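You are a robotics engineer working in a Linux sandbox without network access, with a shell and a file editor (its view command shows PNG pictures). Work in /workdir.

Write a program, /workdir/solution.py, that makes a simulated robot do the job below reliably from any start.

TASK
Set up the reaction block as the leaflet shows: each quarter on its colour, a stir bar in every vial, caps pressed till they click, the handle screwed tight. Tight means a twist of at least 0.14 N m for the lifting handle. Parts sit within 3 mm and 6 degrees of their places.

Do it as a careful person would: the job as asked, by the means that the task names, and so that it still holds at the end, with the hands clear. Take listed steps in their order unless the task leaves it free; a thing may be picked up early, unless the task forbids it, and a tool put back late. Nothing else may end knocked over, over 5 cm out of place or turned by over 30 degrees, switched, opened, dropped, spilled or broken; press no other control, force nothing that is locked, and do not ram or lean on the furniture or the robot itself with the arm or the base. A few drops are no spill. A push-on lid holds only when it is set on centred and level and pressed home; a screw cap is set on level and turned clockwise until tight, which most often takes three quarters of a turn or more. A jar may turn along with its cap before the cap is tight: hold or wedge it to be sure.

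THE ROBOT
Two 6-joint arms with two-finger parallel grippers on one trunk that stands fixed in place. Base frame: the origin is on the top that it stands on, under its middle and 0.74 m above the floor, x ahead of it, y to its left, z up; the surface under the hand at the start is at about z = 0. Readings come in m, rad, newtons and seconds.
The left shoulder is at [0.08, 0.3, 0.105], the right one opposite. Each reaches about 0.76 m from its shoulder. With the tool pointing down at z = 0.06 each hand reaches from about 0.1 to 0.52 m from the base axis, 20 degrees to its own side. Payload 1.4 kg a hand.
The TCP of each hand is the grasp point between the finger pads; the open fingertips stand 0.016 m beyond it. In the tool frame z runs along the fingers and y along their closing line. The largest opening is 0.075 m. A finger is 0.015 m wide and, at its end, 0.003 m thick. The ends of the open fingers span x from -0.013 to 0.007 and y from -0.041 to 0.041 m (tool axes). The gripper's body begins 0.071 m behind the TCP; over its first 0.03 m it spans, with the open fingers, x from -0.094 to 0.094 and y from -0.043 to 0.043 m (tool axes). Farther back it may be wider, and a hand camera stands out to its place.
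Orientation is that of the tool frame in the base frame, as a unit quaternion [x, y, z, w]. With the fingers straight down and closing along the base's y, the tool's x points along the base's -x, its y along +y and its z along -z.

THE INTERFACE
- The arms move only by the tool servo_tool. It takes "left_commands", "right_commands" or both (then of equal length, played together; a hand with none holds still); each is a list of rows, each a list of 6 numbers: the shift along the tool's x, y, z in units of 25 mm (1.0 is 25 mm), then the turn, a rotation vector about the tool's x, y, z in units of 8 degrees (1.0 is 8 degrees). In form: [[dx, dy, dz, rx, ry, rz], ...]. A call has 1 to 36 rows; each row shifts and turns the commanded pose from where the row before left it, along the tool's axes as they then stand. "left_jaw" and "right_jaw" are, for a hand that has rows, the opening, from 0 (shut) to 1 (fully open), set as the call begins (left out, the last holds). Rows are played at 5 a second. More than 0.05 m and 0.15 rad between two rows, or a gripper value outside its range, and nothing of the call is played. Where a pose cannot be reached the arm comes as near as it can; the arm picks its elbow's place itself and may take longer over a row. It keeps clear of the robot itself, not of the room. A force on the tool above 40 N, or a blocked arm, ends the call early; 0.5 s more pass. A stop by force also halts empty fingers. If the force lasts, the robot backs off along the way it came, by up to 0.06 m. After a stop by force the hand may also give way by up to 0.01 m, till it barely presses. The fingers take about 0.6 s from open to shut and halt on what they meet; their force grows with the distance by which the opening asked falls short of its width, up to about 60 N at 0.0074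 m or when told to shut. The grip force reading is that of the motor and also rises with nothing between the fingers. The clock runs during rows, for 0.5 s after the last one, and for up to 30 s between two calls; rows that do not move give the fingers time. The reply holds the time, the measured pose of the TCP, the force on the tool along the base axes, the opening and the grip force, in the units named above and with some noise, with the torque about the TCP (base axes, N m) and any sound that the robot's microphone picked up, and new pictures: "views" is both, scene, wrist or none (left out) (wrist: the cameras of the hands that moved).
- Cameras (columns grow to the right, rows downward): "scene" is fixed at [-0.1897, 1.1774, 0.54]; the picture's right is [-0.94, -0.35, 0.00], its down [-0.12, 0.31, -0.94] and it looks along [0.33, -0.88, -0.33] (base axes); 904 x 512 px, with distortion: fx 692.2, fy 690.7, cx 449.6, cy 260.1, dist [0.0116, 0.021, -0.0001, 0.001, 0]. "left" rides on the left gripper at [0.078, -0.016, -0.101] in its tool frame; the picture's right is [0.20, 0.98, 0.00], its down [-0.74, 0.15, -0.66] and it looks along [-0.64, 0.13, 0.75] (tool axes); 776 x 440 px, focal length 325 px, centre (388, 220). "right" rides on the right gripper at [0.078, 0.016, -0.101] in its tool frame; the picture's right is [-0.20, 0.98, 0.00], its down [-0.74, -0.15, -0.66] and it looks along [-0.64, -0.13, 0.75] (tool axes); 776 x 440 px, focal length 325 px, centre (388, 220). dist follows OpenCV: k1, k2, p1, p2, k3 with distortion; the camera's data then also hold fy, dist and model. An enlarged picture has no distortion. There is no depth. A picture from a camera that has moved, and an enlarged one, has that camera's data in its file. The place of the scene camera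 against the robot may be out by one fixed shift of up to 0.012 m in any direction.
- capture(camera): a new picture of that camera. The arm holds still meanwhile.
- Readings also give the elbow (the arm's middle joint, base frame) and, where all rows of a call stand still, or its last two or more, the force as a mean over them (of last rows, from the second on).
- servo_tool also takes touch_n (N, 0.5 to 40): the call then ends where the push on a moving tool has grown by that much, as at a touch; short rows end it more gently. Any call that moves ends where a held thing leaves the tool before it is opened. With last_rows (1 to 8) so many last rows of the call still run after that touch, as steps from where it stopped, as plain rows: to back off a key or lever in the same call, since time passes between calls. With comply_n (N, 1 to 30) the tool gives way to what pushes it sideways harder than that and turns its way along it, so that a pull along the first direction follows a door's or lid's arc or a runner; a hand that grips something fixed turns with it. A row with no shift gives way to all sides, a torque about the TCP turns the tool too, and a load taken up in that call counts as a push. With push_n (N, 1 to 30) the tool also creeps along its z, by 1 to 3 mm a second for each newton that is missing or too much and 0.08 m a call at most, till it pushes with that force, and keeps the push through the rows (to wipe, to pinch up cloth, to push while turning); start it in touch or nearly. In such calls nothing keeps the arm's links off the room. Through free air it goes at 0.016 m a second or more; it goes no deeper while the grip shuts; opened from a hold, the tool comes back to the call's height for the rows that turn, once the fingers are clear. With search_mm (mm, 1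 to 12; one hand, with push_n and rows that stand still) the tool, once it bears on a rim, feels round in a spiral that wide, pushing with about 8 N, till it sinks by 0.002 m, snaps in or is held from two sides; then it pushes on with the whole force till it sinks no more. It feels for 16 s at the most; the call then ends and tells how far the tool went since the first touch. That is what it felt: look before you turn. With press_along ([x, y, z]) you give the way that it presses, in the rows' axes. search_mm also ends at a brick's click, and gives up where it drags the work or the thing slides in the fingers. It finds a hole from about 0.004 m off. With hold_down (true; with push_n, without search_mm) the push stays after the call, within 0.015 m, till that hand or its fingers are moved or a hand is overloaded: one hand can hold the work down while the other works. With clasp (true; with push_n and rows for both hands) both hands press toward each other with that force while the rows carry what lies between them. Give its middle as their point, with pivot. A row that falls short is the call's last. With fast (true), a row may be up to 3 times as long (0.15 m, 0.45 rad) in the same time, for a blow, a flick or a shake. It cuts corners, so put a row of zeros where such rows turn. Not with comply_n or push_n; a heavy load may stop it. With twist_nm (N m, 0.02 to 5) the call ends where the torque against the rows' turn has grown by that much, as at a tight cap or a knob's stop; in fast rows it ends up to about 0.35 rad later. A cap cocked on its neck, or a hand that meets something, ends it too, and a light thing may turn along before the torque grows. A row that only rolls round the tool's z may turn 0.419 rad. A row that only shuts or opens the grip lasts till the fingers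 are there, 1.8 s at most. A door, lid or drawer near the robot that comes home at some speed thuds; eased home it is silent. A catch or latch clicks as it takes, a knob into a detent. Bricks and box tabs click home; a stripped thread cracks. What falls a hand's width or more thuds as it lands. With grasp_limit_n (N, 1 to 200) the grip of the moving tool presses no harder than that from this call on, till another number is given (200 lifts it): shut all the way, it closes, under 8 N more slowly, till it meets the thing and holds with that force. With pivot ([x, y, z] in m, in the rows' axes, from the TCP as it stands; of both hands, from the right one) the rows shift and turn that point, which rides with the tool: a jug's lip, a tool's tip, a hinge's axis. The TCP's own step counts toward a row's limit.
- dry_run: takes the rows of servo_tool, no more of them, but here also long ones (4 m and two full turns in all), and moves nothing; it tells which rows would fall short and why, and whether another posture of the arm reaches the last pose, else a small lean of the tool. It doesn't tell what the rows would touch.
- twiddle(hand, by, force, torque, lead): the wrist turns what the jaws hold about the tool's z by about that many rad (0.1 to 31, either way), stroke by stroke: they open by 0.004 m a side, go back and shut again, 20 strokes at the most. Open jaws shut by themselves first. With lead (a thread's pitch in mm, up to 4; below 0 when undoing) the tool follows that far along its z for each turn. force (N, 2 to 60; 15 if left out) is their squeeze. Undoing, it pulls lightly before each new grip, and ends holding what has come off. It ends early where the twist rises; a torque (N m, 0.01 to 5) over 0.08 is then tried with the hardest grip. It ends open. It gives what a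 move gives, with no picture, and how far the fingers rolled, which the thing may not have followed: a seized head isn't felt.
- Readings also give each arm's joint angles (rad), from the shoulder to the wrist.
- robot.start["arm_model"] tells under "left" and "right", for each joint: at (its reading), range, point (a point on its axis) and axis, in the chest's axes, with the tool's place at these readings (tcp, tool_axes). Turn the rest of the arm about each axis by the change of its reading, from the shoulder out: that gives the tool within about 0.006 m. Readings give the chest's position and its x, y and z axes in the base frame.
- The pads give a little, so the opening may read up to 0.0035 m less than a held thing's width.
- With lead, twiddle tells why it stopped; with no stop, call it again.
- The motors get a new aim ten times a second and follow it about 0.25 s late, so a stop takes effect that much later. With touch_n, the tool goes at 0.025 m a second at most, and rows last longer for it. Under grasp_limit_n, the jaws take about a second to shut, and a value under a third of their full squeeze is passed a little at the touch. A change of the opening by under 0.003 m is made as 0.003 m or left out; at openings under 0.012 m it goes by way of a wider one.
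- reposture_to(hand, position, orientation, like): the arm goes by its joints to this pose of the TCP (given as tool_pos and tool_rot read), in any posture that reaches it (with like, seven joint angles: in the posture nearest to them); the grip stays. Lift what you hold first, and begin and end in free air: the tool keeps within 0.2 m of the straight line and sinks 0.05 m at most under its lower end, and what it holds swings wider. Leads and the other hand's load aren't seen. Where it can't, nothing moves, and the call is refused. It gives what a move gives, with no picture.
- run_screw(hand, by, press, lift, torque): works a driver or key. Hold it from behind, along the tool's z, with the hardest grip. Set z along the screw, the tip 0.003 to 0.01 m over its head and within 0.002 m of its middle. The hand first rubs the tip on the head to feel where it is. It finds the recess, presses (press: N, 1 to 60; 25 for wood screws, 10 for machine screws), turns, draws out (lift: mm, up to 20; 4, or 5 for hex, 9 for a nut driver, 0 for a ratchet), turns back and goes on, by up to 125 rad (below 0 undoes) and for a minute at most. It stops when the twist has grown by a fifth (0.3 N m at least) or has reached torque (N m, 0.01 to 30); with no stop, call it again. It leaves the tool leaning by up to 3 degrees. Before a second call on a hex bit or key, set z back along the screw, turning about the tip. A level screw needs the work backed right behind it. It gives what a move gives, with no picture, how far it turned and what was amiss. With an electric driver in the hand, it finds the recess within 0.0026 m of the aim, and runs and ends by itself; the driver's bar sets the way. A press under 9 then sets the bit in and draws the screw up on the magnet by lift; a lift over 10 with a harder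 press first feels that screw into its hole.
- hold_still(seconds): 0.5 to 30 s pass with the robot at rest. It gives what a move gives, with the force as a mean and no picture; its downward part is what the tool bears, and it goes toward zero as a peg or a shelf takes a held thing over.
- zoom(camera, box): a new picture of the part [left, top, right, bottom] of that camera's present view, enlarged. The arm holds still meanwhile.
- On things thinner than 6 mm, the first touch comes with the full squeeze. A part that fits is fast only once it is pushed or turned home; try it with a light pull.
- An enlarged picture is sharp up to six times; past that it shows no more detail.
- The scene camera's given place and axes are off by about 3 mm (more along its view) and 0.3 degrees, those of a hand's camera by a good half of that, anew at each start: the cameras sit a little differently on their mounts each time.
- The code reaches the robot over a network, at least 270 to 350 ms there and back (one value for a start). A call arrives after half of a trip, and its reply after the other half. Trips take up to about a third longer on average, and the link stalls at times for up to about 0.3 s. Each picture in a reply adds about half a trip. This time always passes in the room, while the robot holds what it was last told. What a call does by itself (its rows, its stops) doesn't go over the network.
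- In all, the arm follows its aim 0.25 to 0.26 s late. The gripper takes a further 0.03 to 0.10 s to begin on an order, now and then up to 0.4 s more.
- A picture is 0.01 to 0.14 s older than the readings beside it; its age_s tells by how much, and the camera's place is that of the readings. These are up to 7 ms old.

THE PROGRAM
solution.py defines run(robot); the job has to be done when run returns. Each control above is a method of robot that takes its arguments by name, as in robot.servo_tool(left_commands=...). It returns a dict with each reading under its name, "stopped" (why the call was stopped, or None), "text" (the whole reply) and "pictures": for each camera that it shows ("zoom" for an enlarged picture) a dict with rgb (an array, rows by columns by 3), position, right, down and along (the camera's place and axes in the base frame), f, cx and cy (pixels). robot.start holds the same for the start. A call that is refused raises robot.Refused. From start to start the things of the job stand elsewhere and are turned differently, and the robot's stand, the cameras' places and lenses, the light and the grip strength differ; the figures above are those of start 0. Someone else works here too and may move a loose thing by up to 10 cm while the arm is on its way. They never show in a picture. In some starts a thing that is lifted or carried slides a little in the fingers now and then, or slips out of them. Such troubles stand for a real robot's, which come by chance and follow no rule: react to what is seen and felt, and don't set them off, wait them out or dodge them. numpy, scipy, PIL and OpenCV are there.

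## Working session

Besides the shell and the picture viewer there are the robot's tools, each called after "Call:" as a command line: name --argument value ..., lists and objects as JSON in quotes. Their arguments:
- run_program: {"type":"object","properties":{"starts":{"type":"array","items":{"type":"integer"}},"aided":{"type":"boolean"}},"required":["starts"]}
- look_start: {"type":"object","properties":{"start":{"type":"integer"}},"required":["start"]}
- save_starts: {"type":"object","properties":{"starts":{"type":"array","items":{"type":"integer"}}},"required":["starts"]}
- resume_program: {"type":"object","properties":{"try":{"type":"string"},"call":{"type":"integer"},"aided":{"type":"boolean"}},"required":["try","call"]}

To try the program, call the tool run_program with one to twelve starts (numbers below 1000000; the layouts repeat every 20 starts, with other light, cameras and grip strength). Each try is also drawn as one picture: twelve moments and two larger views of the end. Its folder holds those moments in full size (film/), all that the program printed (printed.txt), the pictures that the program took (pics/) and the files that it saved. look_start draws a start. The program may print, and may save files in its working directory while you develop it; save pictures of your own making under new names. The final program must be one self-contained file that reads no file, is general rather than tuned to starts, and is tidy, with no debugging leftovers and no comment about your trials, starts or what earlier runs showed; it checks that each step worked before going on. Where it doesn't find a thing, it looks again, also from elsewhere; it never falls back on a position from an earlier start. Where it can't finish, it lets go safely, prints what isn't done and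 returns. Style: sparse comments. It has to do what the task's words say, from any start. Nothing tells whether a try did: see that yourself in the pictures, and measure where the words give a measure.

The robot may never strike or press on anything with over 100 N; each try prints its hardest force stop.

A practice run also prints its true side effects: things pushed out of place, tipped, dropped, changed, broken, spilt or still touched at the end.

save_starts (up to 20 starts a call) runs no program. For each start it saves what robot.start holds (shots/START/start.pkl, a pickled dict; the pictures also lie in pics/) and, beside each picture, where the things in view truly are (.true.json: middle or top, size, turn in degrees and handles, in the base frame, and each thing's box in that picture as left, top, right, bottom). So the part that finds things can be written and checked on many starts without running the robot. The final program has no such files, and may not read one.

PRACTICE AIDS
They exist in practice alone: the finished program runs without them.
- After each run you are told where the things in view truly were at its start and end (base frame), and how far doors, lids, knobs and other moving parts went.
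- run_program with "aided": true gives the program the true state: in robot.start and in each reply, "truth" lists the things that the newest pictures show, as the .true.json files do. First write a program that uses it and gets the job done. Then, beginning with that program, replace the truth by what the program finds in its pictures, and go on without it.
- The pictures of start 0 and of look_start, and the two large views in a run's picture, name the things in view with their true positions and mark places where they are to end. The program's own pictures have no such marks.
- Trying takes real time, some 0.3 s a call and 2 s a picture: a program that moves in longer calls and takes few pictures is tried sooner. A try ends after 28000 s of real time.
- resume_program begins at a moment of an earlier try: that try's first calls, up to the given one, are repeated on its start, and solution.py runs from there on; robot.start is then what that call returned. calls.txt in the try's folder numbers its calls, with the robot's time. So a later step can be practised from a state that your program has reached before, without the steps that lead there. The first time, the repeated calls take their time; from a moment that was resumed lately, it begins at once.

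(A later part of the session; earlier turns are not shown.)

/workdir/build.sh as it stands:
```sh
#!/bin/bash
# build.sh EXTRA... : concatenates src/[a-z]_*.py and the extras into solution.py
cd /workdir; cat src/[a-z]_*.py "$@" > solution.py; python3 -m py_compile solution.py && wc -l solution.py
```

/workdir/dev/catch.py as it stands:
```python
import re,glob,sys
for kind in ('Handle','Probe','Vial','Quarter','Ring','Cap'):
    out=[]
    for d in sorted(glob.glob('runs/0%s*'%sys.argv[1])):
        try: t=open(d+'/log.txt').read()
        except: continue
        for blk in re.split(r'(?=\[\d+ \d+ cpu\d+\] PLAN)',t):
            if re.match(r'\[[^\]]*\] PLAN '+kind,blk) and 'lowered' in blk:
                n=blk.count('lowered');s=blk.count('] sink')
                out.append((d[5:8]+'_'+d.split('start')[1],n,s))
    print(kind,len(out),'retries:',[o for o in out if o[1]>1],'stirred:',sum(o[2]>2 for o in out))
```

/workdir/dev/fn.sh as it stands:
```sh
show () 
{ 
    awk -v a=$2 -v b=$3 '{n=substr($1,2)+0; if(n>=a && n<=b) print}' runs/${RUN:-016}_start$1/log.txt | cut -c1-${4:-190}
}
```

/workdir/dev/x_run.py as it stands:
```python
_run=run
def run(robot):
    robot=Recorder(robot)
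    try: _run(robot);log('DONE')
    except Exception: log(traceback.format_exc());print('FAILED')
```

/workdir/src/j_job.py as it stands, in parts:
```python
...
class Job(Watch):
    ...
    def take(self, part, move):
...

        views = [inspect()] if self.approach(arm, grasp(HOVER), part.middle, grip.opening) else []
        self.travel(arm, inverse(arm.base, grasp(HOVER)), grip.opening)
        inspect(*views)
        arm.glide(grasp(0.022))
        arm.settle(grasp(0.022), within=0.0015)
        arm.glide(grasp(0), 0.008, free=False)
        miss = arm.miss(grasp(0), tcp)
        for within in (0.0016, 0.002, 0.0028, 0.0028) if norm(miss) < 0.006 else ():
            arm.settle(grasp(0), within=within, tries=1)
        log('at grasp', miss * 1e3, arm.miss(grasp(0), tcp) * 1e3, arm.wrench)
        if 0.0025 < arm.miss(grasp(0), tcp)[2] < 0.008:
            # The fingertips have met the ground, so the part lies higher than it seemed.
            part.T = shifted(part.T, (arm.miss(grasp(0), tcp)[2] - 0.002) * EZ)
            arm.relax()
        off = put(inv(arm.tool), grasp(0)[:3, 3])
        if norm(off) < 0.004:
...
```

```bash
cd /workdir; sed -i 's/for within in (0.0016, 0.002, 0.0028, 0.0028)/for within in (0.002, 0.002, 0.0028, 0.0028)/' src/j_job.py; ./build.sh src/dbg.py dev/x_run.py; grep -E "LOST|part slid|follow holder|not where it had" runs/01[2-7]*/log.txt | sed 's/runs.//; s/.log.txt//; s/cpu[0-9]*//' | cut -c1-130; ls -d runs/01[2-7]* | cut -c6-8 | uniq -c; du -sh runs; df -h . | tail -1
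```

```text
2470 solution.py
012_start3:[363 725 ] follow holder 0.4444 0.3019 [   5.311    1.246    0.      -0.533   -9.007 -167.085]
012_start3:[363 725 ] TROUBLE the holder was not where it had been
012_start3:[374 735 ] follow holder 0.4444 0.2749 [   9.503   -2.103    0.      -0.692   -9.001 -202.421]
012_start3:[374 735 ] TROUBLE the holder was not where it had been
012_start5:[222 537 ] TROUBLE a part was not where it had been
013_start1:[65 172 ] LOST Ring [430.25  441.09   46.524]
013_start1:[471 1002 ] follow holder 2.0764 0.6259 [ -1.055   4.862   0.     -0.165 -14.239   9.973]
013_start1:[537 1133 ] TROUBLE a part was not where it had been
013_start2:[65 181 ] LOST Ring [441.081 514.073  52.531]
013_start2:[104 234 ] TROUBLE a part was not where it had been
013_start2:[451 932 ] follow holder 2.3916 0.6728 [  -5.466 -103.901    0.      -5.231   -7.244 -884.755]
013_start2:[491 1007 ] follow holder 1.2222 0.4964 [ -4.434  -0.369   0.      0.     -0.    -25.582]
013_start2:[497 1015 ] follow holder 1.3889 0.4919 [-6.605 -1.852  0.    -0.     0.     6.389]
013_start2:[503 1023 ] follow holder 1.5098 0.5165 [ -3.974  -1.34    0.      0.     -0.    -11.94 ]
013_start2:[503 1023 ] TROUBLE the holder was not where it had been
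013_start2:[520 1072 ] TROUBLE a part was not where it had been
013_start2:[529 1091 ] TROUBLE a part was not where it had been
013_start2:[557 1159 ] TROUBLE a part was not where it had been
013_start2:[572 1184 ] follow holder 0.0012 0.0658 [  87.791  -48.62     0.       0.      -0.    -655.011]
013_start2:[575 1187 ] follow holder 0.0 0.0603 [  77.466  -72.685    0.       0.       0.    -497.986]
013_start2:[578 1191 ] follow holder 0.0002 0.0591 [ 119.674  -61.303    0.       0.       0.    -476.404]
013_start2:[578 1191 ] TROUBLE the holder was not where it had been
013_start2:[591 1220 ] TROUBLE a part was not where it had been
013_start2:[598 1231 ] TROUBLE a part was not where it had been
013_start2:[603 1240 ] TROUBLE a part was not where it had been
013_start2:[621 1268 ] follow holder 0.4104 0.0605 [114.176  -5.274   0.      0.      0.    693.53 ]
013_start2:[626 1274 ] follow holder 0.3898 0.0746 [112.677  -5.122   0.      0.      0.    691.355]
013_start2:[629 1277 ] follow holder 0.4444 0.071 [117.192   0.007   0.      0.      0.    615.874]
013_start2:[629 1277 ] TROUBLE the holder was not where it had been
013_start2:[655 1324 ] follow holder 0.3889 0.1006 [ -42.799 -153.653    0.       0.       0.     448.484]
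013_start2:[661 1331 ] follow holder 0.3354 0.1087 [ -60.985 -108.237    0.       0.       0.     610.283]
013_start2:[667 1338 ] follow holder 0.3611 0.1041 [ -35.501 -161.813    0.       0.       0.     326.993]
013_start2:[672 1344 ] follow holder 0.3521 0.088 [103.416  34.628   0.      0.      0.    650.602]
013_start2:[675 1348 ] follow holder 0.382 0.1032 [105.692  36.068   0.      0.      0.    658.494]
013_start2:[675 1348 ] TROUBLE the holder was not where it had been
013_start4:[94 218 ] LOST Quarter [399.257 335.157  57.323]
013_start4:[135 283 ] LOST Quarter [284.352  72.385 155.804]
013_start5:[547 1122 ] TROUBLE a part was not where it had been
013_start5:[560 1142 ] follow holder 1.6667 0.4742 [  4.212 -87.294   0.      2.518 -16.601  12.388]
013_start5:[853 1578 ] TROUBLE a part was not where it had been
013_start5:[915 1706 ] TROUBLE a part was not where it had been
013_start5:[1021 1952 ] TROUBLE a part was not where it had been
013_start5:[1213 2229 ] TROUBLE a part was not where it had been
013_start5:[1255 2290 ] TROUBLE a part was not where it had been
013_start5:[1315 2402 ] TROUBLE a part was not where it had been
013_start5:[1353 2465 ] TROUBLE a part was not where it had been
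013_start7:[566 1173 ] TROUBLE a part was not where it had been
013_start8:[86 206 ] TROUBLE a part was not where it had been
013_start9:[193 354 ] LOST Quarter [311.889 307.522 112.67 ]
015_start0:[64 188 ] LOST Ring [388.76  377.225  51.202]
015_start1:[179 374 ] LOST Quarter [336.986 360.539 125.404]
015_start1:[201 431 ] TROUBLE a part was not where it had been
015_start10:[105 249 ] TROUBLE the part slid in the fingers
015_start3:[532 1219 ] TROUBLE a part was not where it had been
015_start3:[607 1362 ] TROUBLE the part slid in the fingers
015_start4:[382 884 ] TROUBLE a part was not where it had been
015_start5:[650 1347 ] TROUBLE the part slid in the fingers
015_start6:[195 381 ] TROUBLE a part was not where it had been
015_start7:[92 237 ] TROUBLE the part slid in the fingers
015_start9:[86 207 ] TROUBLE a part was not where it had been
016_start20:[460 1012 ] TROUBLE a part was not where it had been
016_start21:[134 284 ] LOST Quarter [325.011 468.997  77.803]
016_start21:[150 317 ] LOST Quarter [345.31  423.654  88.136]
016_start21:[519 1127 ] TROUBLE the part slid in the fingers
016_start23:[351 830 ] LOST Vial [113.173 -23.819  52.565]
016_start32:[159 318 ] LOST Quarter [338.357 258.976 130.778]
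016_start32:[214 409 ] TROUBLE a part was not where it had been
016_start35:[615 1324 ] TROUBLE a part was not where it had been
016_start38:[139 298 ] TROUBLE the part slid in the fingers
016_start38:[147 307 ] TROUBLE the part slid in the fingers
016_start38:[165 333 ] TROUBLE a part was not where it had been
016_start39:[422 943 ] TROUBLE a part was not where it had been
016_start39:[453 1001 ] follow holder [np.float64(0.27), np.float64(0.23)] [  3.551  -1.649   0.     -0.043  -7.17  -10.425]
016_start39:[453 1001 ] TROUBLE the holder was not where it had been
016_start39:[458 1019 ] follow holder [np.float64(0.28), np.float64(0.25)] [ 4.281 -1.516  0.    -0.033 -7.17  -7.544]
016_start39:[458 1019 ] TROUBLE the holder was not where it had been
016_start39:[463 1038 ] follow holder [np.float64(0.25), np.float64(0.23)] [  2.951  -1.895   0.     -0.049  -7.17  -12.059]
016_start39:[463 1038 ] TROUBLE the holder was not where it had been
016_start39:[468 1055 ] follow holder [np.float64(0.27), np.float64(0.24)] [ 2.448 -1.345  0.    -0.017 -7.17  -3.191]
016_start39:[468 1055 ] TROUBLE the holder was not where it had been
017_start27:[582 1258 ] TROUBLE a part was not where it had been
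017_start28:[64 174 ] LOST Ring [417.723 514.8    43.705]
017_start28:[104 239 ] TROUBLE a part was not where it had been
017_start28:[440 994 ] TROUBLE a part was not where it had been
017_start28:[449 1012 ] LOST Bar [306.704 -57.296 115.925]
017_start28:[463 1035 ] TROUBLE a part was not where it had been
017_start28:[479 1072 ] TROUBLE a part was not where it had been
017_start31:[113 246 ] TROUBLE the part slid in the fingers
017_start31:[141 290 ] LOST Quarter [279.592 430.722  61.056]
017_start31:[197 386 ] TROUBLE a part was not where it had been
017_start40:[119 264 ] LOST Quarter [199.681 193.024  59.978]
017_start43:[558 1219 ] TROUBLE a part was not where it had been
      6 012
     10 013
      3 014
     12 015
     12 016
     12 017
9.3G	runs
/dev/vda        252G   11G   71G  14% /
```

Call:
run_program --starts '[41,42,44,45,46,47,48,49,50,51,52,53]'

```text
start 41: the program ran to its end; ended at 1369 s after 651 calls; force stops 0; side effects: none; picture: runs/018_start41/film.png
truly, at the start (base frame, m): round stirrer middle [0.326, 0.12, 0.059], turned -90.0 degrees; insulating ring middle [0.418, 0.448, 0.02], turned -90.0 degrees; red quarter block middle [0.46, 0.307, 0.023], turned 116.0 degrees; glass vial middle [0.419, -0.029, 0.037], turned -57.0 degrees; short stir bar middle [0.285, -0.035, 0.018], turned -90.0 degrees; short stir bar middle [0.285, -0.105, 0.018], turned -90.0 degrees; green quarter block middle [0.225, 0.25, 0.021], turned -170.0 degrees; glass vial middle [0.199, -0.128, 0.013], turned -86.0 degrees; blue quarter block middle [0.251, 0.374, 0.023], turned 15.0 degrees; glass vial middle [0.489, -0.195, 0.037], turned 44.0 degrees; temperature probe middle [0.364, 0.26, 0.056], turned -90.0 degrees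; vial cap middle [0.348, -0.001, 0.012], turned 7.0 degrees; vial cap middle [0.354, -0.303, 0.009], turned -133.0 degrees; vial cap middle [0.29, -0.293, 0.011], turned -73.0 degrees; vial cap middle [0.421, -0.245, 0.012], turned 130.0 degrees; lifting handle middle [0.383, 0.304, 0.043], turned 45.0 degrees
truly, at the end (base frame, m): round stirrer middle [0.325, 0.12, 0.059], turned -90.0 degrees; insulating ring middle [0.348, 0.12, 0.08], turned -141.0 degrees; red quarter block middle [0.379, 0.088, 0.089], turned -90.0 degrees; glass vial middle [0.374, 0.147, 0.108], turned -163.0 degrees; short stir bar middle [0.374, 0.092, 0.084], turned -117.0 degrees; yellow quarter block middle [0.379, 0.152, 0.089], turned 0.0 degrees; glass vial middle [0.322, 0.146, 0.108], turned 153.0 degrees; short stir bar middle [0.321, 0.147, 0.084], turned -135.0 degrees; green quarter block middle [0.317, 0.152, 0.089], turned 90.0 degrees; glass vial middle [0.321, 0.093, 0.108], turned 71.0 degrees; short stir bar middle [0.377, 0.145, 0.084], turned 172.0 degrees; blue quarter block middle [0.316, 0.088, 0.089], turned -180.0 degrees; glass vial middle [0.374, 0.092, 0.108], turned -142.0 degrees; short stir bar middle [0.321, 0.093, 0.084], turned -53.0 degrees; temperature probe middle [0.358, 0.067, 0.127], turned -86.0 degrees; vial cap middle [0.374, 0.147, 0.137], turned -120.0 degrees

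start 42: the program ran to its end; ended at 1229 s after 593 calls; force stops 0; side effects: none; picture: runs/018_start42/film.png
truly, at the start (base frame, m): round stirrer middle [0.316, 0.126, 0.059], turned -95.0 degrees; insulating ring middle [0.472, 0.501, 0.019], turned 93.0 degrees; red quarter block middle [0.44, 0.31, 0.023], turned -59.0 degrees; glass vial middle [0.496, -0.034, 0.037], turned 28.0 degrees; short stir bar middle [0.285, -0.035, 0.018], turned -90.0 degrees; yellow quarter block middle [0.247, 0.504, 0.023], turned 71.0 degrees; glass vial middle [0.397, -0.249, 0.037], turned 140.0 degrees; short stir bar middle [0.285, -0.105, 0.018], turned -90.0 degrees; green quarter block middle [0.29, 0.29, 0.023], turned -90.0 degrees; glass vial middle [0.365, -0.329, 0.031], turned 0.0 degrees; blue quarter block middle [0.285, 0.385, 0.023], turned -90.0 degrees; glass vial middle [0.479, -0.324, 0.031], turned 72.0 degrees; temperature probe middle [0.364, 0.259, 0.056], turned -90.0 degrees; vial cap middle [0.357, -0.002, 0.012], turned -107.0 degrees; vial cap middle [0.323, -0.059, 0.012], turned -26.0 degrees; vial cap middle [0.412, -0.066, 0.012], turned 52.0 degrees
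truly, at the end (base frame, m): round stirrer middle [0.316, 0.126, 0.059], turned -95.0 degrees; insulating ring middle [0.338, 0.124, 0.08], turned 30.0 degrees; red quarter block middle [0.367, 0.09, 0.089], turned -95.0 degrees; glass vial middle [0.367, 0.147, 0.108], turned -77.0 degrees; short stir bar middle [0.371, 0.149, 0.084], turned 154.0 degrees; yellow quarter block middle [0.372, 0.153, 0.089], turned -5.0 degrees; glass vial middle [0.315, 0.154, 0.108], turned 172.0 degrees; short stir bar middle [0.314, 0.154, 0.084], turned -180.0 degrees; green quarter block middle [0.31, 0.159, 0.089], turned 84.0 degrees; glass vial middle [0.361, 0.096, 0.108], turned -160.0 degrees; short stir bar middle [0.36, 0.096, 0.084], turned 7.0 degrees; blue quarter block middle [0.304, 0.096, 0.089], turned 175.0 degrees; glass vial middle [0.309, 0.1, 0.108], turned 112.0 degrees; short stir bar middle [0.311, 0.099, 0.084], turned -24.0 degrees; temperature probe middle [0.342, 0.07, 0.127], turned -86.0 degrees; vial cap middle [0.367, 0.147, 0.137], turned 106.0 degrees

start 44: the program ran to its end; ended at 1453 s after 690 calls; force stops 0; side effects: none; picture: runs/018_start44/film.png
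truly, at the start (base frame, m): round stirrer middle [0.329, 0.02, 0.059], turned -90.0 degrees; insulating ring middle [0.428, 0.385, 0.02], turned -85.0 degrees; red quarter block middle [0.471, 0.212, 0.023], turned 9.0 degrees; glass vial middle [0.55, -0.282, 0.013], turned 83.0 degrees; yellow quarter block middle [0.256, 0.428, 0.023], turned -141.0 degrees; glass vial middle [0.387, -0.346, 0.037], turned 53.0 degrees; green quarter block middle [0.247, 0.168, 0.023], turned -82.0 degrees; glass vial middle [0.481, -0.324, 0.037], turned -95.0 degrees; short stir bar middle [0.285, -0.275, 0.018], turned -90.0 degrees; blue quarter block middle [0.282, 0.326, 0.023], turned -50.0 degrees; glass vial middle [0.499, -0.416, 0.031], turned -143.0 degrees; short stir bar middle [0.285, -0.345, 0.018], turned -90.0 degrees; temperature probe middle [0.373, 0.156, 0.056], turned -90.0 degrees; vial cap middle [0.415, -0.24, 0.012], turned -148.0 degrees; vial cap middle [0.345, -0.271, 0.012], turned -177.0 degrees; vial cap middle [0.374, -0.432, 0.006], turned -65.0 degrees
truly, at the end (base frame, m): round stirrer middle [0.329, 0.02, 0.059], turned -90.0 degrees; insulating ring middle [0.352, 0.02, 0.08], turned -134.0 degrees; red quarter block middle [0.383, -0.011, 0.089], turned -90.0 degrees; glass vial middle [0.377, -0.006, 0.108], turned 176.0 degrees; short stir bar middle [0.381, 0.048, 0.084], turned 134.0 degrees; yellow quarter block middle [0.384, 0.051, 0.089], turned -1.0 degrees; glass vial middle [0.326, 0.047, 0.108], turned -20.0 degrees; short stir bar middle [0.326, -0.006, 0.084], turned -23.0 degrees; green quarter block middle [0.321, 0.052, 0.089], turned 90.0 degrees; glass vial middle [0.379, 0.046, 0.108], turned 11.0 degrees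; short stir bar middle [0.378, -0.012, 0.084], turned 6.0 degrees; blue quarter block middle [0.32, -0.011, 0.089], turned 179.0 degrees; glass vial middle [0.325, -0.007, 0.108], turned -79.0 degrees; short stir bar middle [0.325, 0.045, 0.084], turned 87.0 degrees; temperature probe middle [0.362, -0.032, 0.127], turned -102.0 degrees; vial cap middle [0.379, 0.046, 0.137], turned 36.0 degrees

start 45: the program ran to its end; ended at 1356 s after 640 calls; force stops 0; side effects: none; picture: runs/018_start45/film.png
truly, at the start (base frame, m): round stirrer middle [0.326, 0.02, 0.059], turned -90.0 degrees; insulating ring middle [0.492, 0.364, 0.02], turned 111.0 degrees; red quarter block middle [0.448, 0.209, 0.023], turned -89.0 degrees; glass vial middle [0.541, -0.236, 0.013], turned 99.0 degrees; yellow quarter block middle [0.249, 0.412, 0.023], turned -168.0 degrees; glass vial middle [0.341, -0.275, 0.037], turned -146.0 degrees; short stir bar middle [0.285, -0.205, 0.018], turned -90.0 degrees; green quarter block middle [0.246, 0.185, 0.023], turned -137.0 degrees; glass vial middle [0.386, -0.432, 0.031], turned -1.0 degrees; short stir bar middle [0.285, -0.275, 0.018], turned -90.0 degrees; blue quarter block middle [0.256, 0.308, 0.023], turned 34.0 degrees; glass vial middle [0.253, -0.288, 0.037], turned 102.0 degrees; short stir bar middle [0.285, -0.345, 0.018], turned -90.0 degrees; temperature probe middle [0.363, 0.167, 0.056], turned -89.0 degrees; vial cap middle [0.246, -0.386, 0.01], turned 68.0 degrees; vial cap middle [0.355, -0.38, 0.012], turned -76.0 degrees
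truly, at the end (base frame, m): round stirrer middle [0.325, 0.02, 0.059], turned -90.0 degrees; insulating ring middle [0.348, 0.02, 0.08], turned 63.0 degrees; red quarter block middle [0.38, -0.012, 0.089], turned -90.0 degrees; glass vial middle [0.322, -0.005, 0.108], turned 110.0 degrees; short stir bar middle [0.373, 0.047, 0.084], turned -175.0 degrees; yellow quarter block middle [0.379, 0.051, 0.089], turned 0.0 degrees; glass vial middle [0.321, 0.047, 0.108], turned -89.0 degrees; short stir bar middle [0.318, 0.048, 0.084], turned -76.0 degrees; green quarter block middle [0.316, 0.051, 0.089], turned 89.0 degrees; glass vial middle [0.375, -0.006, 0.108], turned 59.0 degrees; short stir bar middle [0.321, -0.007, 0.084], turned -20.0 degrees; blue quarter block middle [0.317, -0.011, 0.089], turned -180.0 degrees; glass vial middle [0.373, 0.046, 0.108], turned 91.0 degrees; short stir bar middle [0.376, -0.003, 0.084], turned -39.0 degrees; temperature probe middle [0.358, -0.03, 0.127], turned -101.0 degrees; vial cap middle [0.322, -0.005, 0.137], turned 38.0 degrees

start 46: the program ran to its end; ended at 1377 s after 633 calls; force stops 0; side effects: none; picture: runs/018_start46/film.png
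truly, at the start (base frame, m): round stirrer middle [0.311, 0.081, 0.059], turned -88.0 degrees; insulating ring middle [0.472, 0.438, 0.019], turned 61.0 degrees; red quarter block middle [0.45, 0.25, 0.023], turned -90.0 degrees; glass vial middle [0.458, -0.066, 0.037], turned -88.0 degrees; short stir bar middle [0.288, -0.073, 0.018], turned -88.0 degrees; yellow quarter block middle [0.285, 0.43, 0.023], turned -90.0 degrees; glass vial middle [0.26, -0.284, 0.037], turned -40.0 degrees; short stir bar middle [0.291, -0.143, 0.018], turned -88.0 degrees; green quarter block middle [0.29, 0.24, 0.023], turned -90.0 degrees; glass vial middle [0.253, -0.358, 0.031], turned -45.0 degrees; short stir bar middle [0.294, -0.213, 0.018], turned -88.0 degrees; blue quarter block middle [0.285, 0.335, 0.023], turned -90.0 degrees; glass vial middle [0.391, -0.266, 0.037], turned 121.0 degrees; short stir bar middle [0.297, -0.283, 0.018], turned -88.0 degrees; temperature probe middle [0.364, 0.209, 0.056], turned -90.0 degrees; vial cap middle [0.355, -0.07, 0.012], turned 137.0 degrees
truly, at the end (base frame, m): round stirrer middle [0.311, 0.081, 0.059], turned -88.0 degrees; insulating ring middle [0.333, 0.082, 0.08], turned 13.0 degrees; red quarter block middle [0.366, 0.051, 0.089], turned -88.0 degrees; glass vial middle [0.359, 0.109, 0.108], turned -162.0 degrees; short stir bar middle [0.359, 0.111, 0.084], turned 177.0 degrees; yellow quarter block middle [0.363, 0.115, 0.089], turned 2.0 degrees; glass vial middle [0.36, 0.057, 0.108], turned 136.0 degrees; short stir bar middle [0.304, 0.11, 0.084], turned -133.0 degrees; green quarter block middle [0.301, 0.113, 0.089], turned 92.0 degrees; glass vial middle [0.306, 0.108, 0.108], turned -124.0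 degrees; short stir bar middle [0.307, 0.053, 0.084], turned -42.0 degrees; blue quarter block middle [0.303, 0.048, 0.089], turned -178.0 degrees; glass vial middle [0.308, 0.054, 0.108], turned 167.0 degrees; short stir bar middle [0.361, 0.058, 0.084], turned -4.0 degrees; temperature probe middle [0.346, 0.03, 0.127], turned -74.0 degrees; vial cap middle [0.359, 0.109, 0.137], turned 23.0 degrees

start 47: the program ran to its end; ended at 1343 s after 645 calls; force stops 0; side effects: none; picture: runs/018_start47/film.png
truly, at the start (base frame, m): round stirrer middle [0.31, 0.121, 0.059], turned -98.0 degrees; insulating ring middle [0.463, 0.47, 0.02], turned 156.0 degrees; red quarter block middle [0.45, 0.303, 0.023], turned 52.0 degrees; glass vial middle [0.445, -0.034, 0.037], turned -90.0 degrees; short stir bar middle [0.275, -0.034, 0.018], turned -90.0 degrees; yellow quarter block middle [0.242, 0.499, 0.023], turned 166.0 degrees; glass vial middle [0.404, -0.128, 0.037], turned -169.0 degrees; short stir bar middle [0.276, -0.104, 0.018], turned -90.0 degrees; green quarter block middle [0.29, 0.29, 0.023], turned -90.0 degrees; glass vial middle [0.448, -0.317, 0.031], turned 3.0 degrees; short stir bar middle [0.276, -0.174, 0.018], turned -90.0 degrees; blue quarter block middle [0.248, 0.387, 0.023], turned -145.0 degrees; glass vial middle [0.358, -0.152, 0.037], turned 78.0 degrees; short stir bar middle [0.276, -0.244, 0.018], turned -90.0 degrees; temperature probe middle [0.364, 0.259, 0.056], turned -90.0 degrees; vial cap middle [0.372, -0.021, 0.012], turned 34.0 degrees
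truly, at the end (base frame, m): round stirrer middle [0.31, 0.121, 0.059], turned -98.0 degrees; insulating ring middle [0.332, 0.118, 0.08], turned 97.0 degrees; red quarter block middle [0.359, 0.083, 0.089], turned -98.0 degrees; glass vial middle [0.362, 0.141, 0.108], turned 153.0 degrees; short stir bar middle [0.31, 0.149, 0.084], turned -143.0 degrees; yellow quarter block middle [0.368, 0.146, 0.089], turned -7.0 degrees; glass vial middle [0.355, 0.089, 0.108], turned -8.0 degrees; short stir bar middle [0.363, 0.135, 0.084], turned -175.0 degrees; green quarter block middle [0.305, 0.154, 0.089], turned 82.0 degrees; glass vial middle [0.303, 0.095, 0.108], turned 38.0 degrees; short stir bar middle [0.355, 0.087, 0.084], turned 1.0 degrees; blue quarter block middle [0.296, 0.091, 0.089], turned 172.0 degrees; glass vial middle [0.31, 0.149, 0.108], turned 104.0 degrees; short stir bar middle [0.3, 0.095, 0.084], turned -47.0 degrees; temperature probe middle [0.335, 0.067, 0.127], turned -82.0 degrees; vial cap middle [0.362, 0.141, 0.137], turned -71.0 degrees

start 48: the program ran to its end; ended at 1399 s after 651 calls; force stops 0; side effects: none; picture: runs/018_start48/film.png
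truly, at the start (base frame, m): round stirrer middle [0.321, 0.116, 0.059], turned -87.0 degrees; insulating ring middle [0.408, 0.531, 0.02], turned 89.0 degrees; red quarter block middle [0.431, 0.307, 0.023], turned 85.0 degrees; glass vial middle [0.498, -0.03, 0.037], turned -98.0 degrees; glass vial middle [0.486, -0.091, 0.037], turned 115.0 degrees; green quarter block middle [0.29, 0.29, 0.023], turned -90.0 degrees; glass vial middle [0.254, -0.331, 0.031], turned 158.0 degrees; blue quarter block middle [0.285, 0.385, 0.023], turned -90.0 degrees; glass vial middle [0.319, -0.284, 0.037], turned 115.0 degrees; temperature probe middle [0.364, 0.259, 0.056], turned -90.0 degrees; vial cap middle [0.462, -0.32, 0.006], turned 52.0 degrees; vial cap middle [0.375, -0.187, 0.012], turned -146.0 degrees; vial cap middle [0.389, -0.298, 0.01], turned -162.0 degrees; lifting handle middle [0.365, 0.33, 0.043], turned -90.0 degrees; block board middle [0.37, 0.38, 0.018], turned -90.0 degrees; red hose middle [0.43, -0.388, 0.01]
truly, at the end (base frame, m): round stirrer middle [0.409, 0.112, 0.059], turned -86.0 degrees; insulating ring middle [0.432, 0.114, 0.08], turned 21.0 degrees; red quarter block middle [0.464, 0.085, 0.089], turned -86.0 degrees; glass vial middle [0.403, 0.139, 0.108], turned -101.0 degrees; short stir bar middle [0.458, 0.089, 0.084], turned -127.0 degrees; yellow quarter block middle [0.46, 0.146, 0.089], turned 4.0 degrees; glass vial middle [0.459, 0.09, 0.108], turned -174.0 degrees; short stir bar middle [0.456, 0.141, 0.084], turned -167.0 degrees; green quarter block middle [0.397, 0.143, 0.089], turned 94.0 degrees; glass vial middle [0.407, 0.085, 0.108], turned -123.0 degrees; short stir bar middle [0.404, 0.139, 0.084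], turned -164.0 degrees; blue quarter block middle [0.402, 0.079, 0.089], turned -176.0 degrees; glass vial middle [0.456, 0.14, 0.108], turned 92.0 degrees; short stir bar middle [0.406, 0.084, 0.084], turned -42.0 degrees; temperature probe middle [0.445, 0.064, 0.127], turned -71.0 degrees; vial cap middle [0.456, 0.14, 0.137], turned -42.0 degrees

start 49: the program ran to its end; ended at 1365 s after 637 calls; force stops 0; side effects: none; picture: runs/018_start49/film.png
truly, at the start (base frame, m): round stirrer middle [0.326, 0.12, 0.059], turned -90.0 degrees; insulating ring middle [0.475, 0.436, 0.02], turned 89.0 degrees; red quarter block middle [0.452, 0.296, 0.023], turned -124.0 degrees; glass vial middle [0.484, -0.046, 0.037], turned 30.0 degrees; short stir bar middle [0.285, -0.035, 0.018], turned -90.0 degrees; glass vial middle [0.475, -0.146, 0.037], turned 119.0 degrees; short stir bar middle [0.285, -0.105, 0.018], turned -90.0 degrees; green quarter block middle [0.236, 0.263, 0.023], turned 60.0 degrees; glass vial middle [0.202, -0.258, 0.013], turned 90.0 degrees; short stir bar middle [0.285, -0.175, 0.018], turned -90.0 degrees; glass vial middle [0.477, -0.213, 0.037], turned 92.0 degrees; short stir bar middle [0.285, -0.245, 0.018], turned -90.0 degrees; temperature probe middle [0.353, 0.252, 0.056], turned -87.0 degrees; vial cap middle [0.333, 0.001, 0.012], turned -137.0 degrees; vial cap middle [0.36, -0.205, 0.012], turned -56.0 degrees; vial cap middle [0.416, -0.324, 0.006], turned 177.0 degrees
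truly, at the end (base frame, m): round stirrer middle [0.325, 0.12, 0.059], turned -90.0 degrees; insulating ring middle [0.349, 0.12, 0.08], turned 39.0 degrees; red quarter block middle [0.379, 0.089, 0.089], turned -90.0 degrees; glass vial middle [0.374, 0.145, 0.108], turned -37.0 degrees; short stir bar middle [0.32, 0.148, 0.084], turned -134.0 degrees; yellow quarter block middle [0.379, 0.152, 0.089], turned 0.0 degrees; glass vial middle [0.322, 0.147, 0.108], turned 144.0 degrees; short stir bar middle [0.373, 0.146, 0.084], turned -173.0 degrees; green quarter block middle [0.316, 0.152, 0.089], turned 90.0 degrees; glass vial middle [0.321, 0.093, 0.108], turned 34.0 degrees; short stir bar middle [0.372, 0.092, 0.084], turned 8.0 degrees; blue quarter block middle [0.316, 0.088, 0.089], turned 179.0 degrees; glass vial middle [0.373, 0.095, 0.108], turned -96.0 degrees; short stir bar middle [0.321, 0.095, 0.084], turned 3.0 degrees; temperature probe middle [0.359, 0.069, 0.127], turned -73.0 degrees; vial cap middle [0.374, 0.145, 0.137], turned 97.0 degrees

start 50: the program ran to its end; ended at 1627 s after 743 calls; force stops 0; side effects: none; picture: runs/018_start50/film.png
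truly, at the start (base frame, m): round stirrer middle [0.316, 0.174, 0.059], turned -88.0 degrees; insulating ring middle [0.422, 0.523, 0.02], turned 77.0 degrees; red quarter block middle [0.45, 0.35, 0.023], turned -90.0 degrees; glass vial middle [0.549, -0.11, 0.013], turned 93.0 degrees; short stir bar middle [0.285, 0.015, 0.018], turned -90.0 degrees; yellow quarter block middle [0.251, 0.556, 0.023], turned 35.0 degrees; glass vial middle [0.41, -0.272, 0.031], turned 76.0 degrees; short stir bar middle [0.285, -0.055, 0.018], turned -90.0 degrees; green quarter block middle [0.29, 0.34, 0.023], turned -90.0 degrees; glass vial middle [0.197, -0.208, 0.013], turned 86.0 degrees; short stir bar middle [0.285, -0.125, 0.018], turned -90.0 degrees; blue quarter block middle [0.285, 0.435, 0.023], turned -90.0 degrees; glass vial middle [0.477, -0.014, 0.037], turned 31.0 degrees; temperature probe middle [0.364, 0.309, 0.056], turned -90.0 degrees; vial cap middle [0.33, 0.045, 0.012], turned 98.0 degrees; vial cap middle [0.341, -0.043, 0.012], turned 6.0 degrees
truly, at the end (base frame, m): round stirrer middle [0.316, 0.174, 0.059], turned -88.0 degrees; insulating ring middle [0.338, 0.174, 0.08], turned 22.0 degrees; red quarter block middle [0.371, 0.144, 0.089], turned -88.0 degrees; glass vial middle [0.366, 0.15, 0.108], turned 177.0 degrees; yellow quarter block middle [0.368, 0.208, 0.089], turned 2.0 degrees; glass vial middle [0.312, 0.199, 0.108], turned 87.0 degrees; green quarter block middle [0.306, 0.204, 0.089], turned 91.0 degrees; glass vial middle [0.313, 0.147, 0.108], turned -22.0 degrees; short stir bar middle [0.363, 0.199, 0.084], turned -155.0 degrees; blue quarter block middle [0.309, 0.142, 0.089], turned -178.0 degrees; glass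 vial middle [0.363, 0.201, 0.108], turned -74.0 degrees; temperature probe middle [0.351, 0.123, 0.127], turned -94.0 degrees; vial cap middle [0.366, 0.15, 0.137], turned 74.0 degrees; vial cap middle [0.363, 0.201, 0.137], turned 92.0 degrees; vial cap middle [0.312, 0.199, 0.137], turned -166.0 degrees; vial cap middle [0.313, 0.147, 0.137], turned -98.0 degrees

start 51: the program ran to its end; ended at 1337 s after 626 calls; force stops 0; side effects: none; picture: runs/018_start51/film.png
truly, at the start (base frame, m): round stirrer middle [0.326, 0.07, 0.059], turned -90.0 degrees; insulating ring middle [0.49, 0.402, 0.02], turned -96.0 degrees; red quarter block middle [0.45, 0.25, 0.023], turned -90.0 degrees; glass vial middle [0.407, -0.101, 0.037], turned 176.0 degrees; yellow quarter block middle [0.285, 0.43, 0.023], turned -90.0 degrees; glass vial middle [0.47, -0.378, 0.013], turned -178.0 degrees; green quarter block middle [0.251, 0.217, 0.023], turned -83.0 degrees; glass vial middle [0.373, -0.285, 0.037], turned 93.0 degrees; blue quarter block middle [0.286, 0.309, 0.023], turned -127.0 degrees; glass vial middle [0.266, -0.381, 0.031], turned -30.0 degrees; temperature probe middle [0.364, 0.209, 0.056], turned -90.0 degrees; vial cap middle [0.385, -0.05, 0.012], turned 171.0 degrees; vial cap middle [0.359, -0.215, 0.012], turned 35.0 degrees; vial cap middle [0.491, -0.17, 0.012], turned 70.0 degrees; vial cap middle [0.338, -0.347, 0.01], turned 172.0 degrees; lifting handle middle [0.295, 0.51, 0.037], turned 17.0 degrees
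truly, at the end (base frame, m): round stirrer middle [0.325, 0.07, 0.059], turned -90.0 degrees; insulating ring middle [0.348, 0.07, 0.08], turned -146.0 degrees; red quarter block middle [0.379, 0.039, 0.089], turned -90.0 degrees; glass vial middle [0.374, 0.096, 0.108], turned 82.0 degrees; short stir bar middle [0.32, 0.097, 0.084], turned -123.0 degrees; yellow quarter block middle [0.379, 0.102, 0.089], turned 0.0 degrees; glass vial middle [0.322, 0.044, 0.108], turned -70.0 degrees; short stir bar middle [0.377, 0.095, 0.084], turned 175.0 degrees; green quarter block middle [0.316, 0.102, 0.089], turned 90.0 degrees; glass vial middle [0.374, 0.045, 0.108], turned 111.0 degrees; short stir bar middle [0.324, 0.041, 0.084], turned -48.0 degrees; blue quarter block middle [0.317, 0.039, 0.089], turned 180.0 degrees; glass vial middle [0.321, 0.097, 0.108], turned -117.0 degrees; short stir bar middle [0.374, 0.042, 0.084], turned -124.0 degrees; temperature probe middle [0.358, 0.018, 0.127], turned -76.0 degrees; vial cap middle [0.374, 0.096, 0.137], turned 45.0 degrees

start 52: the program ran to its end; ended at 935 s after 401 calls; force stops 0; side effects: none; picture: runs/018_start52/film.png
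truly, at the start (base frame, m): round stirrer middle [0.334, 0.069, 0.059], turned -96.0 degrees; insulating ring middle [0.456, 0.433, 0.02], turned -53.0 degrees; red quarter block middle [0.45, 0.25, 0.023], turned -90.0 degrees; glass vial middle [0.414, -0.09, 0.037], turned -114.0 degrees; short stir bar middle [0.285, -0.085, 0.018], turned -90.0 degrees; yellow quarter block middle [0.27, 0.48, 0.023], turned 109.0 degrees; glass vial middle [0.542, -0.25, 0.013], turned 96.0 degrees; short stir bar middle [0.285, -0.155, 0.018], turned -90.0 degrees; green quarter block middle [0.29, 0.24, 0.023], turned -90.0 degrees; glass vial middle [0.384, -0.381, 0.031], turned 143.0 degrees; short stir bar middle [0.285, -0.225, 0.018], turned -90.0 degrees; blue quarter block middle [0.285, 0.335, 0.023], turned -90.0 degrees; glass vial middle [0.444, -0.263, 0.037], turned -171.0 degrees; short stir bar middle [0.285, -0.295, 0.018], turned -90.0 degrees; temperature probe middle [0.364, 0.209, 0.056], turned -90.0 degrees; vial cap middle [0.481, -0.181, 0.012], turned 134.0 degrees
truly, at the end (base frame, m): round stirrer middle [0.334, 0.069, 0.059], turned -96.0 degrees; insulating ring middle [0.357, 0.067, 0.08], turned -109.0 degrees; red quarter block middle [0.384, 0.033, 0.089], turned -95.0 degrees; glass vial middle [0.385, 0.092, 0.108], turned 146.0 degrees; yellow quarter block middle [0.39, 0.096, 0.089], turned -5.0 degrees; glass vial middle [0.327, 0.043, 0.108], turned -168.0 degrees; green quarter block middle [0.328, 0.101, 0.089], turned 85.0 degrees; glass vial middle [0.333, 0.096, 0.108], turned 62.0 degrees; blue quarter block middle [0.321, 0.039, 0.089], turned 174.0 degrees; glass vial middle [0.379, 0.039, 0.108], turned -143.0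 degrees; temperature probe middle [0.364, 0.209, 0.056], turned -90.0 degrees; vial cap middle [0.322, -0.072, 0.012], turned 169.0 degrees; vial cap middle [0.481, -0.181, 0.012], turned 134.0 degrees; vial cap middle [0.439, -0.353, 0.009], turned -105.0 degrees; vial cap middle [0.248, -0.363, 0.006], turned 153.0 degrees; lifting handle middle [0.356, 0.067, 0.143], turned 69.0 degrees
Stopped because a part is out of reach. Not done: vials, stir bars, caps, temperature probe.

start 53: the program ran to its end; ended at 1235 s after 574 calls; force stops 0; side effects: none; picture: runs/018_start53/film.png
truly, at the start (base frame, m): round stirrer middle [0.308, 0.122, 0.059], turned -94.0 degrees; insulating ring middle [0.425, 0.499, 0.02], turned -92.0 degrees; red quarter block middle [0.46, 0.366, 0.023], turned -15.0 degrees; glass vial middle [0.455, -0.035, 0.037], turned -90.0 degrees; yellow quarter block middle [0.275, 0.52, 0.023], turned -165.0 degrees; glass vial middle [0.374, -0.232, 0.037], turned -62.0 degrees; green quarter block middle [0.301, 0.288, 0.023], turned -88.0 degrees; glass vial middle [0.361, -0.326, 0.031], turned -175.0 degrees; short stir bar middle [0.285, -0.175, 0.018], turned -90.0 degrees; blue quarter block middle [0.294, 0.383, 0.023], turned -88.0 degrees; glass vial middle [0.499, -0.28, 0.037], turned 63.0 degrees; short stir bar middle [0.285, -0.245, 0.018], turned -90.0 degrees; temperature probe middle [0.376, 0.26, 0.056], turned -88.0 degrees; vial cap middle [0.367, -0.009, 0.012], turned 132.0 degrees; vial cap middle [0.235, -0.208, 0.011], turned -102.0 degrees; vial cap middle [0.417, -0.33, 0.006], turned 16.0 degrees
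truly, at the end (base frame, m): round stirrer middle [0.308, 0.122, 0.059], turned -94.0 degrees; insulating ring middle [0.33, 0.121, 0.08], turned -157.0 degrees; red quarter block middle [0.359, 0.087, 0.089], turned -94.0 degrees; glass vial middle [0.359, 0.145, 0.108], turned -79.0 degrees; short stir bar middle [0.305, 0.15, 0.084], turned -139.0 degrees; yellow quarter block middle [0.364, 0.15, 0.089], turned -3.0 degrees; glass vial middle [0.306, 0.15, 0.108], turned -28.0 degrees; short stir bar middle [0.359, 0.145, 0.084], turned -173.0 degrees; green quarter block middle [0.301, 0.155, 0.089], turned 86.0 degrees; glass vial middle [0.354, 0.093, 0.108], turned -143.0 degrees; short stir bar middle [0.301, 0.095, 0.084], turned -44.0 degrees; blue quarter block middle [0.297, 0.091, 0.089], turned 176.0 degrees; glass vial middle [0.303, 0.096, 0.108], turned 103.0 degrees; short stir bar middle [0.354, 0.088, 0.084], turned 0.0 degrees; temperature probe middle [0.338, 0.068, 0.127], turned -84.0 degrees; vial cap middle [0.359, 0.145, 0.137], turned 13.0 degrees
```

```bash
cd /workdir; source dev/fn.sh; grep -E "TROUBLE|LOST|STOPPED|Hopeless:|follow holder" runs/018*/log.txt | sed 's/runs.018_//; s/.log.txt//; s/cpu[0-9]*//' | cut -c1-130; RUN=018 show 52 350 402 260 | sed 's/np.float64//g'; python3 dev/catch.py '18'
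```

```text
start41:[255 620 ] STOPPED stopped in row 9 (left hand): the torque grew by the amount asked; the commanded pose is now the measur
start41:[259 627 ] STOPPED stopped in row 3 (left hand): the torque grew by the amount asked; the commanded pose is now the measur
start41:[351 819 ] TROUBLE the part slid in the fingers
start41:[351 819 ] TROUBLE the place is out of reach with this grip
start41:[353 824 ] TROUBLE the place is out of reach with this grip
start41:[355 827 ] TROUBLE the place is out of reach with this grip
start41:[357 830 ] TROUBLE a part did not go in
start41:[367 854 ] TROUBLE a part had shifted
start41:[564 1216 ] TROUBLE a part was not where it had been
start42:[228 568 ] STOPPED stopped in row 24 (left hand): the torque grew by the amount asked; the commanded pose is now the measu
start42:[232 577 ] STOPPED stopped in row 3 (left hand): the torque grew by the amount asked; the commanded pose is now the measur
start44:[249 611 ] STOPPED stopped in row 6 (left hand): the torque grew by the amount asked; the commanded pose is now the measur
start44:[253 618 ] STOPPED stopped in row 3 (left hand): the torque grew by the amount asked; the commanded pose is now the measur
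start44:[272 657 ] TROUBLE the part slid in the fingers
start44:[272 657 ] TROUBLE the place is out of reach with this grip
start44:[274 660 ] TROUBLE the place is out of reach with this grip
start44:[276 664 ] TROUBLE the place is out of reach with this grip
start44:[278 667 ] TROUBLE a part did not go in
start44:[486 1077 ] STOPPED out of reach: row 4 (row 4: the arm would meet the robot's body; short by 0.006 m and 0.017 rad)
start44:[488 1078 ] STOPPED out of reach: row 1 (row 1: the arm would meet the robot's body; short by 0.005 m and 0.017 rad)
start44:[489 1079 ] STOPPED out of reach: row 1 (row 1: the arm would meet the robot's body; short by 0.011 m and 0.017 rad)
start44:[602 1297 ] TROUBLE a part was not where it had been
start45:[277 671 ] STOPPED stopped in row 19 (left hand): the torque grew by the amount asked; the commanded pose is now the measu
start45:[281 679 ] STOPPED stopped in row 3 (left hand): the torque grew by the amount asked; the commanded pose is now the measur
start46:[221 453 ] STOPPED stopped in row 15 (left hand): the torque grew by the amount asked; the commanded pose is now the measu
start46:[266 668 ] STOPPED stopped in row 25 (left hand): the torque grew by the amount asked; the commanded pose is now the measu
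start46:[270 678 ] STOPPED stopped in row 4 (left hand): the torque grew by the amount asked; the commanded pose is now the measur
start46:[453 1042 ] STOPPED out of reach: row 3 (row 3: the arm would meet the robot's body; short by 0.004 m and 0.017 rad)
start46:[455 1044 ] STOPPED out of reach: row 1 (row 1: the arm would meet the robot's body; short by 0.006 m and 0.017 rad)
start47:[242 605 ] STOPPED stopped in row 19 (left hand): the torque grew by the amount asked; the commanded pose is now the measu
start47:[246 613 ] STOPPED stopped in row 3 (left hand): the torque grew by the amount asked; the commanded pose is now the measur
start48:[255 636 ] STOPPED stopped in row 4 (left hand): the torque grew by the amount asked; the commanded pose is now the measur
start48:[259 642 ] STOPPED stopped in row 3 (left hand): the torque grew by the amount asked; the commanded pose is now the measur
start49:[242 609 ] STOPPED stopped in row 11 (left hand): the torque grew by the amount asked; the commanded pose is now the measu
start49:[246 616 ] STOPPED stopped in row 3 (left hand): the torque grew by the amount asked; the commanded pose is now the measur
start50:[164 336 ] STOPPED stopped in row 5 (left hand): the held thing left the tool; the commanded pose is now the measured one
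start50:[164 336 ] LOST Quarter [287.601 433.21   57.244]
start50:[217 430 ] STOPPED stopped in row 14 (left hand): the torque grew by the amount asked; the commanded pose is now the measu
start50:[230 490 ] STOPPED stopped in row 19 (left hand): the torque grew by the amount asked; the commanded pose is now the measu
start50:[263 648 ] STOPPED stopped in row 6 (left hand): the torque grew by the amount asked; the commanded pose is now the measur
start50:[267 662 ] STOPPED stopped in row 21 (left hand): the torque grew by the amount asked; the commanded pose is now the measu
start50:[271 671 ] STOPPED stopped in row 6 (left hand): the torque grew by the amount asked; the commanded pose is now the measur
start50:[338 812 ] STOPPED out of reach: row 4 (row 4: the arm would meet the robot's body; short by 0.003 m and 0.0 rad)
start50:[340 815 ] TROUBLE the grip failed
start50:[346 831 ] STOPPED out of reach: row 2 (row 2: the arm would meet the robot's body; short by 0.004 m and 0.0 rad)
start50:[348 834 ] TROUBLE the grip failed
start50:[353 850 ] STOPPED out of reach: row 1 (row 1: the arm would meet the robot's body; short by 0.004 m and 0.0 rad)
start50:[355 852 ] TROUBLE the grip failed
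start50:[362 878 ] STOPPED out of reach: row 3 (row 3: the arm would meet the robot's body; short by 0.004 m and 0.0 rad)
start50:[364 881 ] TROUBLE the grip failed
start50:[377 918 ] TROUBLE the grip failed
start50:[424 1035 ] STOPPED out of reach: row 2 (row 2: the arm would meet the robot's body; short by 0.003 m and 0.0 rad)
start50:[425 1036 ] STOPPED out of reach: row 1 (row 1: the arm would meet the robot's body; short by 0.011 m and 0.035 rad)
start50:[426 1038 ] STOPPED out of reach: row 1 (row 1: the arm would meet the robot's body; short by 0.01 m and 0.035 rad)
start50:[427 1039 ] STOPPED out of reach: row 1 (row 1: the arm would meet the robot's body; short by 0.004 m and 0.017 rad)
start50:[428 1040 ] STOPPED out of reach: row 1 (row 1: the arm would meet the robot's body; short by 0.014 m and 0.017 rad)
start50:[430 1042 ] STOPPED out of reach: row 2 (row 2: the arm would meet the other arm; short by 0.004 m and 0.0 rad)
start50:[430 1042 ] TROUBLE the grip failed
start50:[431 1051 ] STOPPED out of reach: row 1 (row 1: the arm would meet the other arm; short by 0.017 m and 0.035 rad)
start50:[437 1058 ] STOPPED out of reach: row 1 (row 1: the arm would meet the robot's body; short by 0.005 m and 0.017 rad)
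start50:[439 1060 ] TROUBLE the grip failed
start50:[442 1073 ] STOPPED out of reach: row 1 (row 1: the arm would meet the robot's body; short by 0.009 m and 0.017 rad)
start50:[443 1074 ] STOPPED out of reach: row 1 (row 1: the arm would meet the robot's body; short by 0.014 m and 0.017 rad)
start50:[444 1075 ] STOPPED out of reach: row 1 (row 1: the arm would meet the robot's body; short by 0.012 m and 0.017 rad)
start50:[445 1076 ] STOPPED out of reach: row 1 (row 1: the arm would meet the robot's body; short by 0.005 m and 0.0 rad)
start50:[446 1078 ] STOPPED out of reach: row 1 (row 1: the arm would meet the robot's body; short by 0.014 m and 0.017 rad)
start50:[448 1080 ] TROUBLE the grip failed
start51:[227 456 ] STOPPED stopped in row 28 (left hand): the torque grew by the amount asked; the commanded pose is now the measu
start51:[264 632 ] STOPPED stopped in row 27 (left hand): the torque grew by the amount asked; the commanded pose is now the measu
start51:[268 643 ] STOPPED stopped in row 5 (left hand): the torque grew by the amount asked; the commanded pose is now the measur
start52:[273 650 ] STOPPED stopped in row 20 (left hand): the torque grew by the amount asked; the commanded pose is now the measu
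start52:[277 660 ] STOPPED stopped in row 7 (left hand): the torque grew by the amount asked; the commanded pose is now the measur
start52:[382 889 ] TROUBLE the part slid in the fingers
start52:[399 918 ] TROUBLE a part did not come to rest in its seat
start52:<run_path>.Hopeless: a part is out of reach
start53:[235 595 ] STOPPED stopped in row 27 (left hand): the torque grew by the amount asked; the commanded pose is now the measu
start53:[239 605 ] STOPPED stopped in row 3 (left hand): the torque grew by the amount asked; the commanded pose is now the measur
[353 818 cpu60] align 0.8423 342 cam [ 0.037  1.042  0.209 -2.7    0.359  4.516]
[353 818 cpu60] verify [-0.288  0.524  0.458] [  0.285 -20.558] [(0.92)] 109 None
[353 818 cpu69] PLAN Vial label 5.4763 right [ 540.404 -253.635   12.44 ] tilt 112.5 relay [168.     17.15   13.813]
[355 832 cpu69] inspect Vial 0.6359 [  1.56   -1.548  -3.088   1.561 -19.515  18.796] TR [nan nan nan] tilt -1/89
[357 834 cpu69] inspect Vial 0.6507 [  0.287  -0.076  -0.641  -0.09   -0.813 -11.057] TR [nan nan nan] tilt -1/89
[361 840 cpu70] at grasp [ 0.579 -0.045  4.835] [0.16  0.042 0.573] [-4.6   0.1   0.2   0.03  0.    0.06]
[362 842 cpu70] gap 0.0265 0.0272
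[365 851 cpu70] SLID? [(0.54), (0.35), (0.37), (0.23), (0.37), (0.21), (0.33), (0.23), (0.39), (0.17), (0.42)] 0.533 [ 0.212  0.771  0.323  0.711 -0.0
[365 851 cpu70] in hand 0.533 87 TR [nan nan nan] tilt -1/90
[368 856 cpu70] put down 0.003 [-0.775  0.435  4.545] [ 0.    0.1   6.2  -0.06 -0.02  0.01]
[371 860 cpu71] PLAN Vial label 2.2951 left [168.     48.     13.813] tilt 52.5  [334.093  41.119  76.016]
[374 873 cpu72] inspect Vial 0.6672 [ -1.686  -0.565   1.472 -17.266   0.548 -23.482] TR [nan nan nan] tilt -1/91
[376 876 cpu72] inspect Vial 0.7049 [ 0.225  0.037  0.353 -1.182 -2.368 -5.509] TR [nan nan nan] tilt -1/91
[378 880 cpu72] at grasp [-1.161  0.615 -0.922] [-1.161  0.615 -0.922] [ 1.1   1.6   1.9   0.02  0.08 -0.09]
[379 882 cpu72] gap 0.0269 0.0272
[382 889 cpu73] align 0.7411 642 cam [ 1.348 -0.552 -1.306  8.077 -0.587  5.476]
[382 889 cpu73] SLID? [(0.68), (0.65), (0.63), (0.52), (0.73), (0.46), (0.55), (0.48), (0.78), (0.48), (0.61)] 0.7778 [  8.628   0.12   14.701  -0.021
[382 889 cpu73] held 0.7778 69 [  8.628   0.12   14.701  -0.021 375.245  -0.915] TR [nan nan nan] tilt -1/29
[382 889 cpu73] TROUBLE the part slid in the fingers
[384 892 cpu74] align 0.7687 338 cam [-1.193 -1.116  1.339  2.251 -2.904 -0.187]
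[384 892 cpu74] held 0.709 70 [ 0.02   0.103 -0.202 -1.682 -2.066 -1.029] TR [nan nan nan] tilt -1/0
[384 892 cpu74] line up 0 [-0.841 -0.654  1.353] [-0.48  -0.018  0.412]
[386 895 cpu74] align 0.7581 350 cam [ 0.017  0.353 -0.3    1.108  0.415  0.371]
[386 895 cpu74] held 0.6824 70 [ 0.055  0.054  0.168 -0.553  3.236 -0.355] TR [nan nan nan] tilt -1/0
[386 895 cpu74] line up 1 [-0.595 -0.061 -1.052] [-0.422  0.037  0.44 ]
[388 898 cpu74] sink 0.021 [ 0.035 -1.22  22.523] [ 2.   -3.5   4.8   0.03  0.14 -0.03]
[389 900 cpu74] sink 0.0 [11.354  2.563 17.134] [ 1.2  -1.5   7.1   0.08  0.05 -0.04]
[391 905 cpu74] sink 0.0 [12.024  2.8   12.116] [ 2.6  -2.2   5.6   0.11  0.    0.03]
[393 910 cpu74] lowered 0.0126
[397 914 cpu74] align 0.8258 412 cam [ 1.005  0.521  0.127  0.538 -1.419  2.645]
[397 914 cpu74] verify [-8.287  3.89   3.21 ] [  6.861 -18.253] [(0.24), (0.16), (0.19), (0.14), (0.18), (0.39)] 84 None
[399 918 cpu75] align 0.8367 460 cam [-0.881 -1.467  0.223  2.715  1.567 -3.678]
[399 918 cpu75] verify [-3.561  3.83  -0.239] [  4.718 -18.148] [(0.78), (0.67), (0.54), (0.26), (0.48), (0.6)] 101 None
[399 918 cpu75] TROUBLE a part did not come to rest in its seat
[399 918 cpu84] PLAN Vial label inf left [336.621  40.59  106.514] tilt 45.0  [333.86   41.113  76.017]
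[399 918 cpu84] Traceback (most recent call last):
[401 935 cpu84] DONE
Handle 12 retries: [] stirred: 0
Probe 11 retries: [] stirred: 1
Vial 48 retries: [('018_48', 2, 5)] stirred: 19
Quarter 48 retries: [] stirred: 1
Ring 12 retries: [] stirred: 0
Cap 44 retries: [] stirred: 0
```

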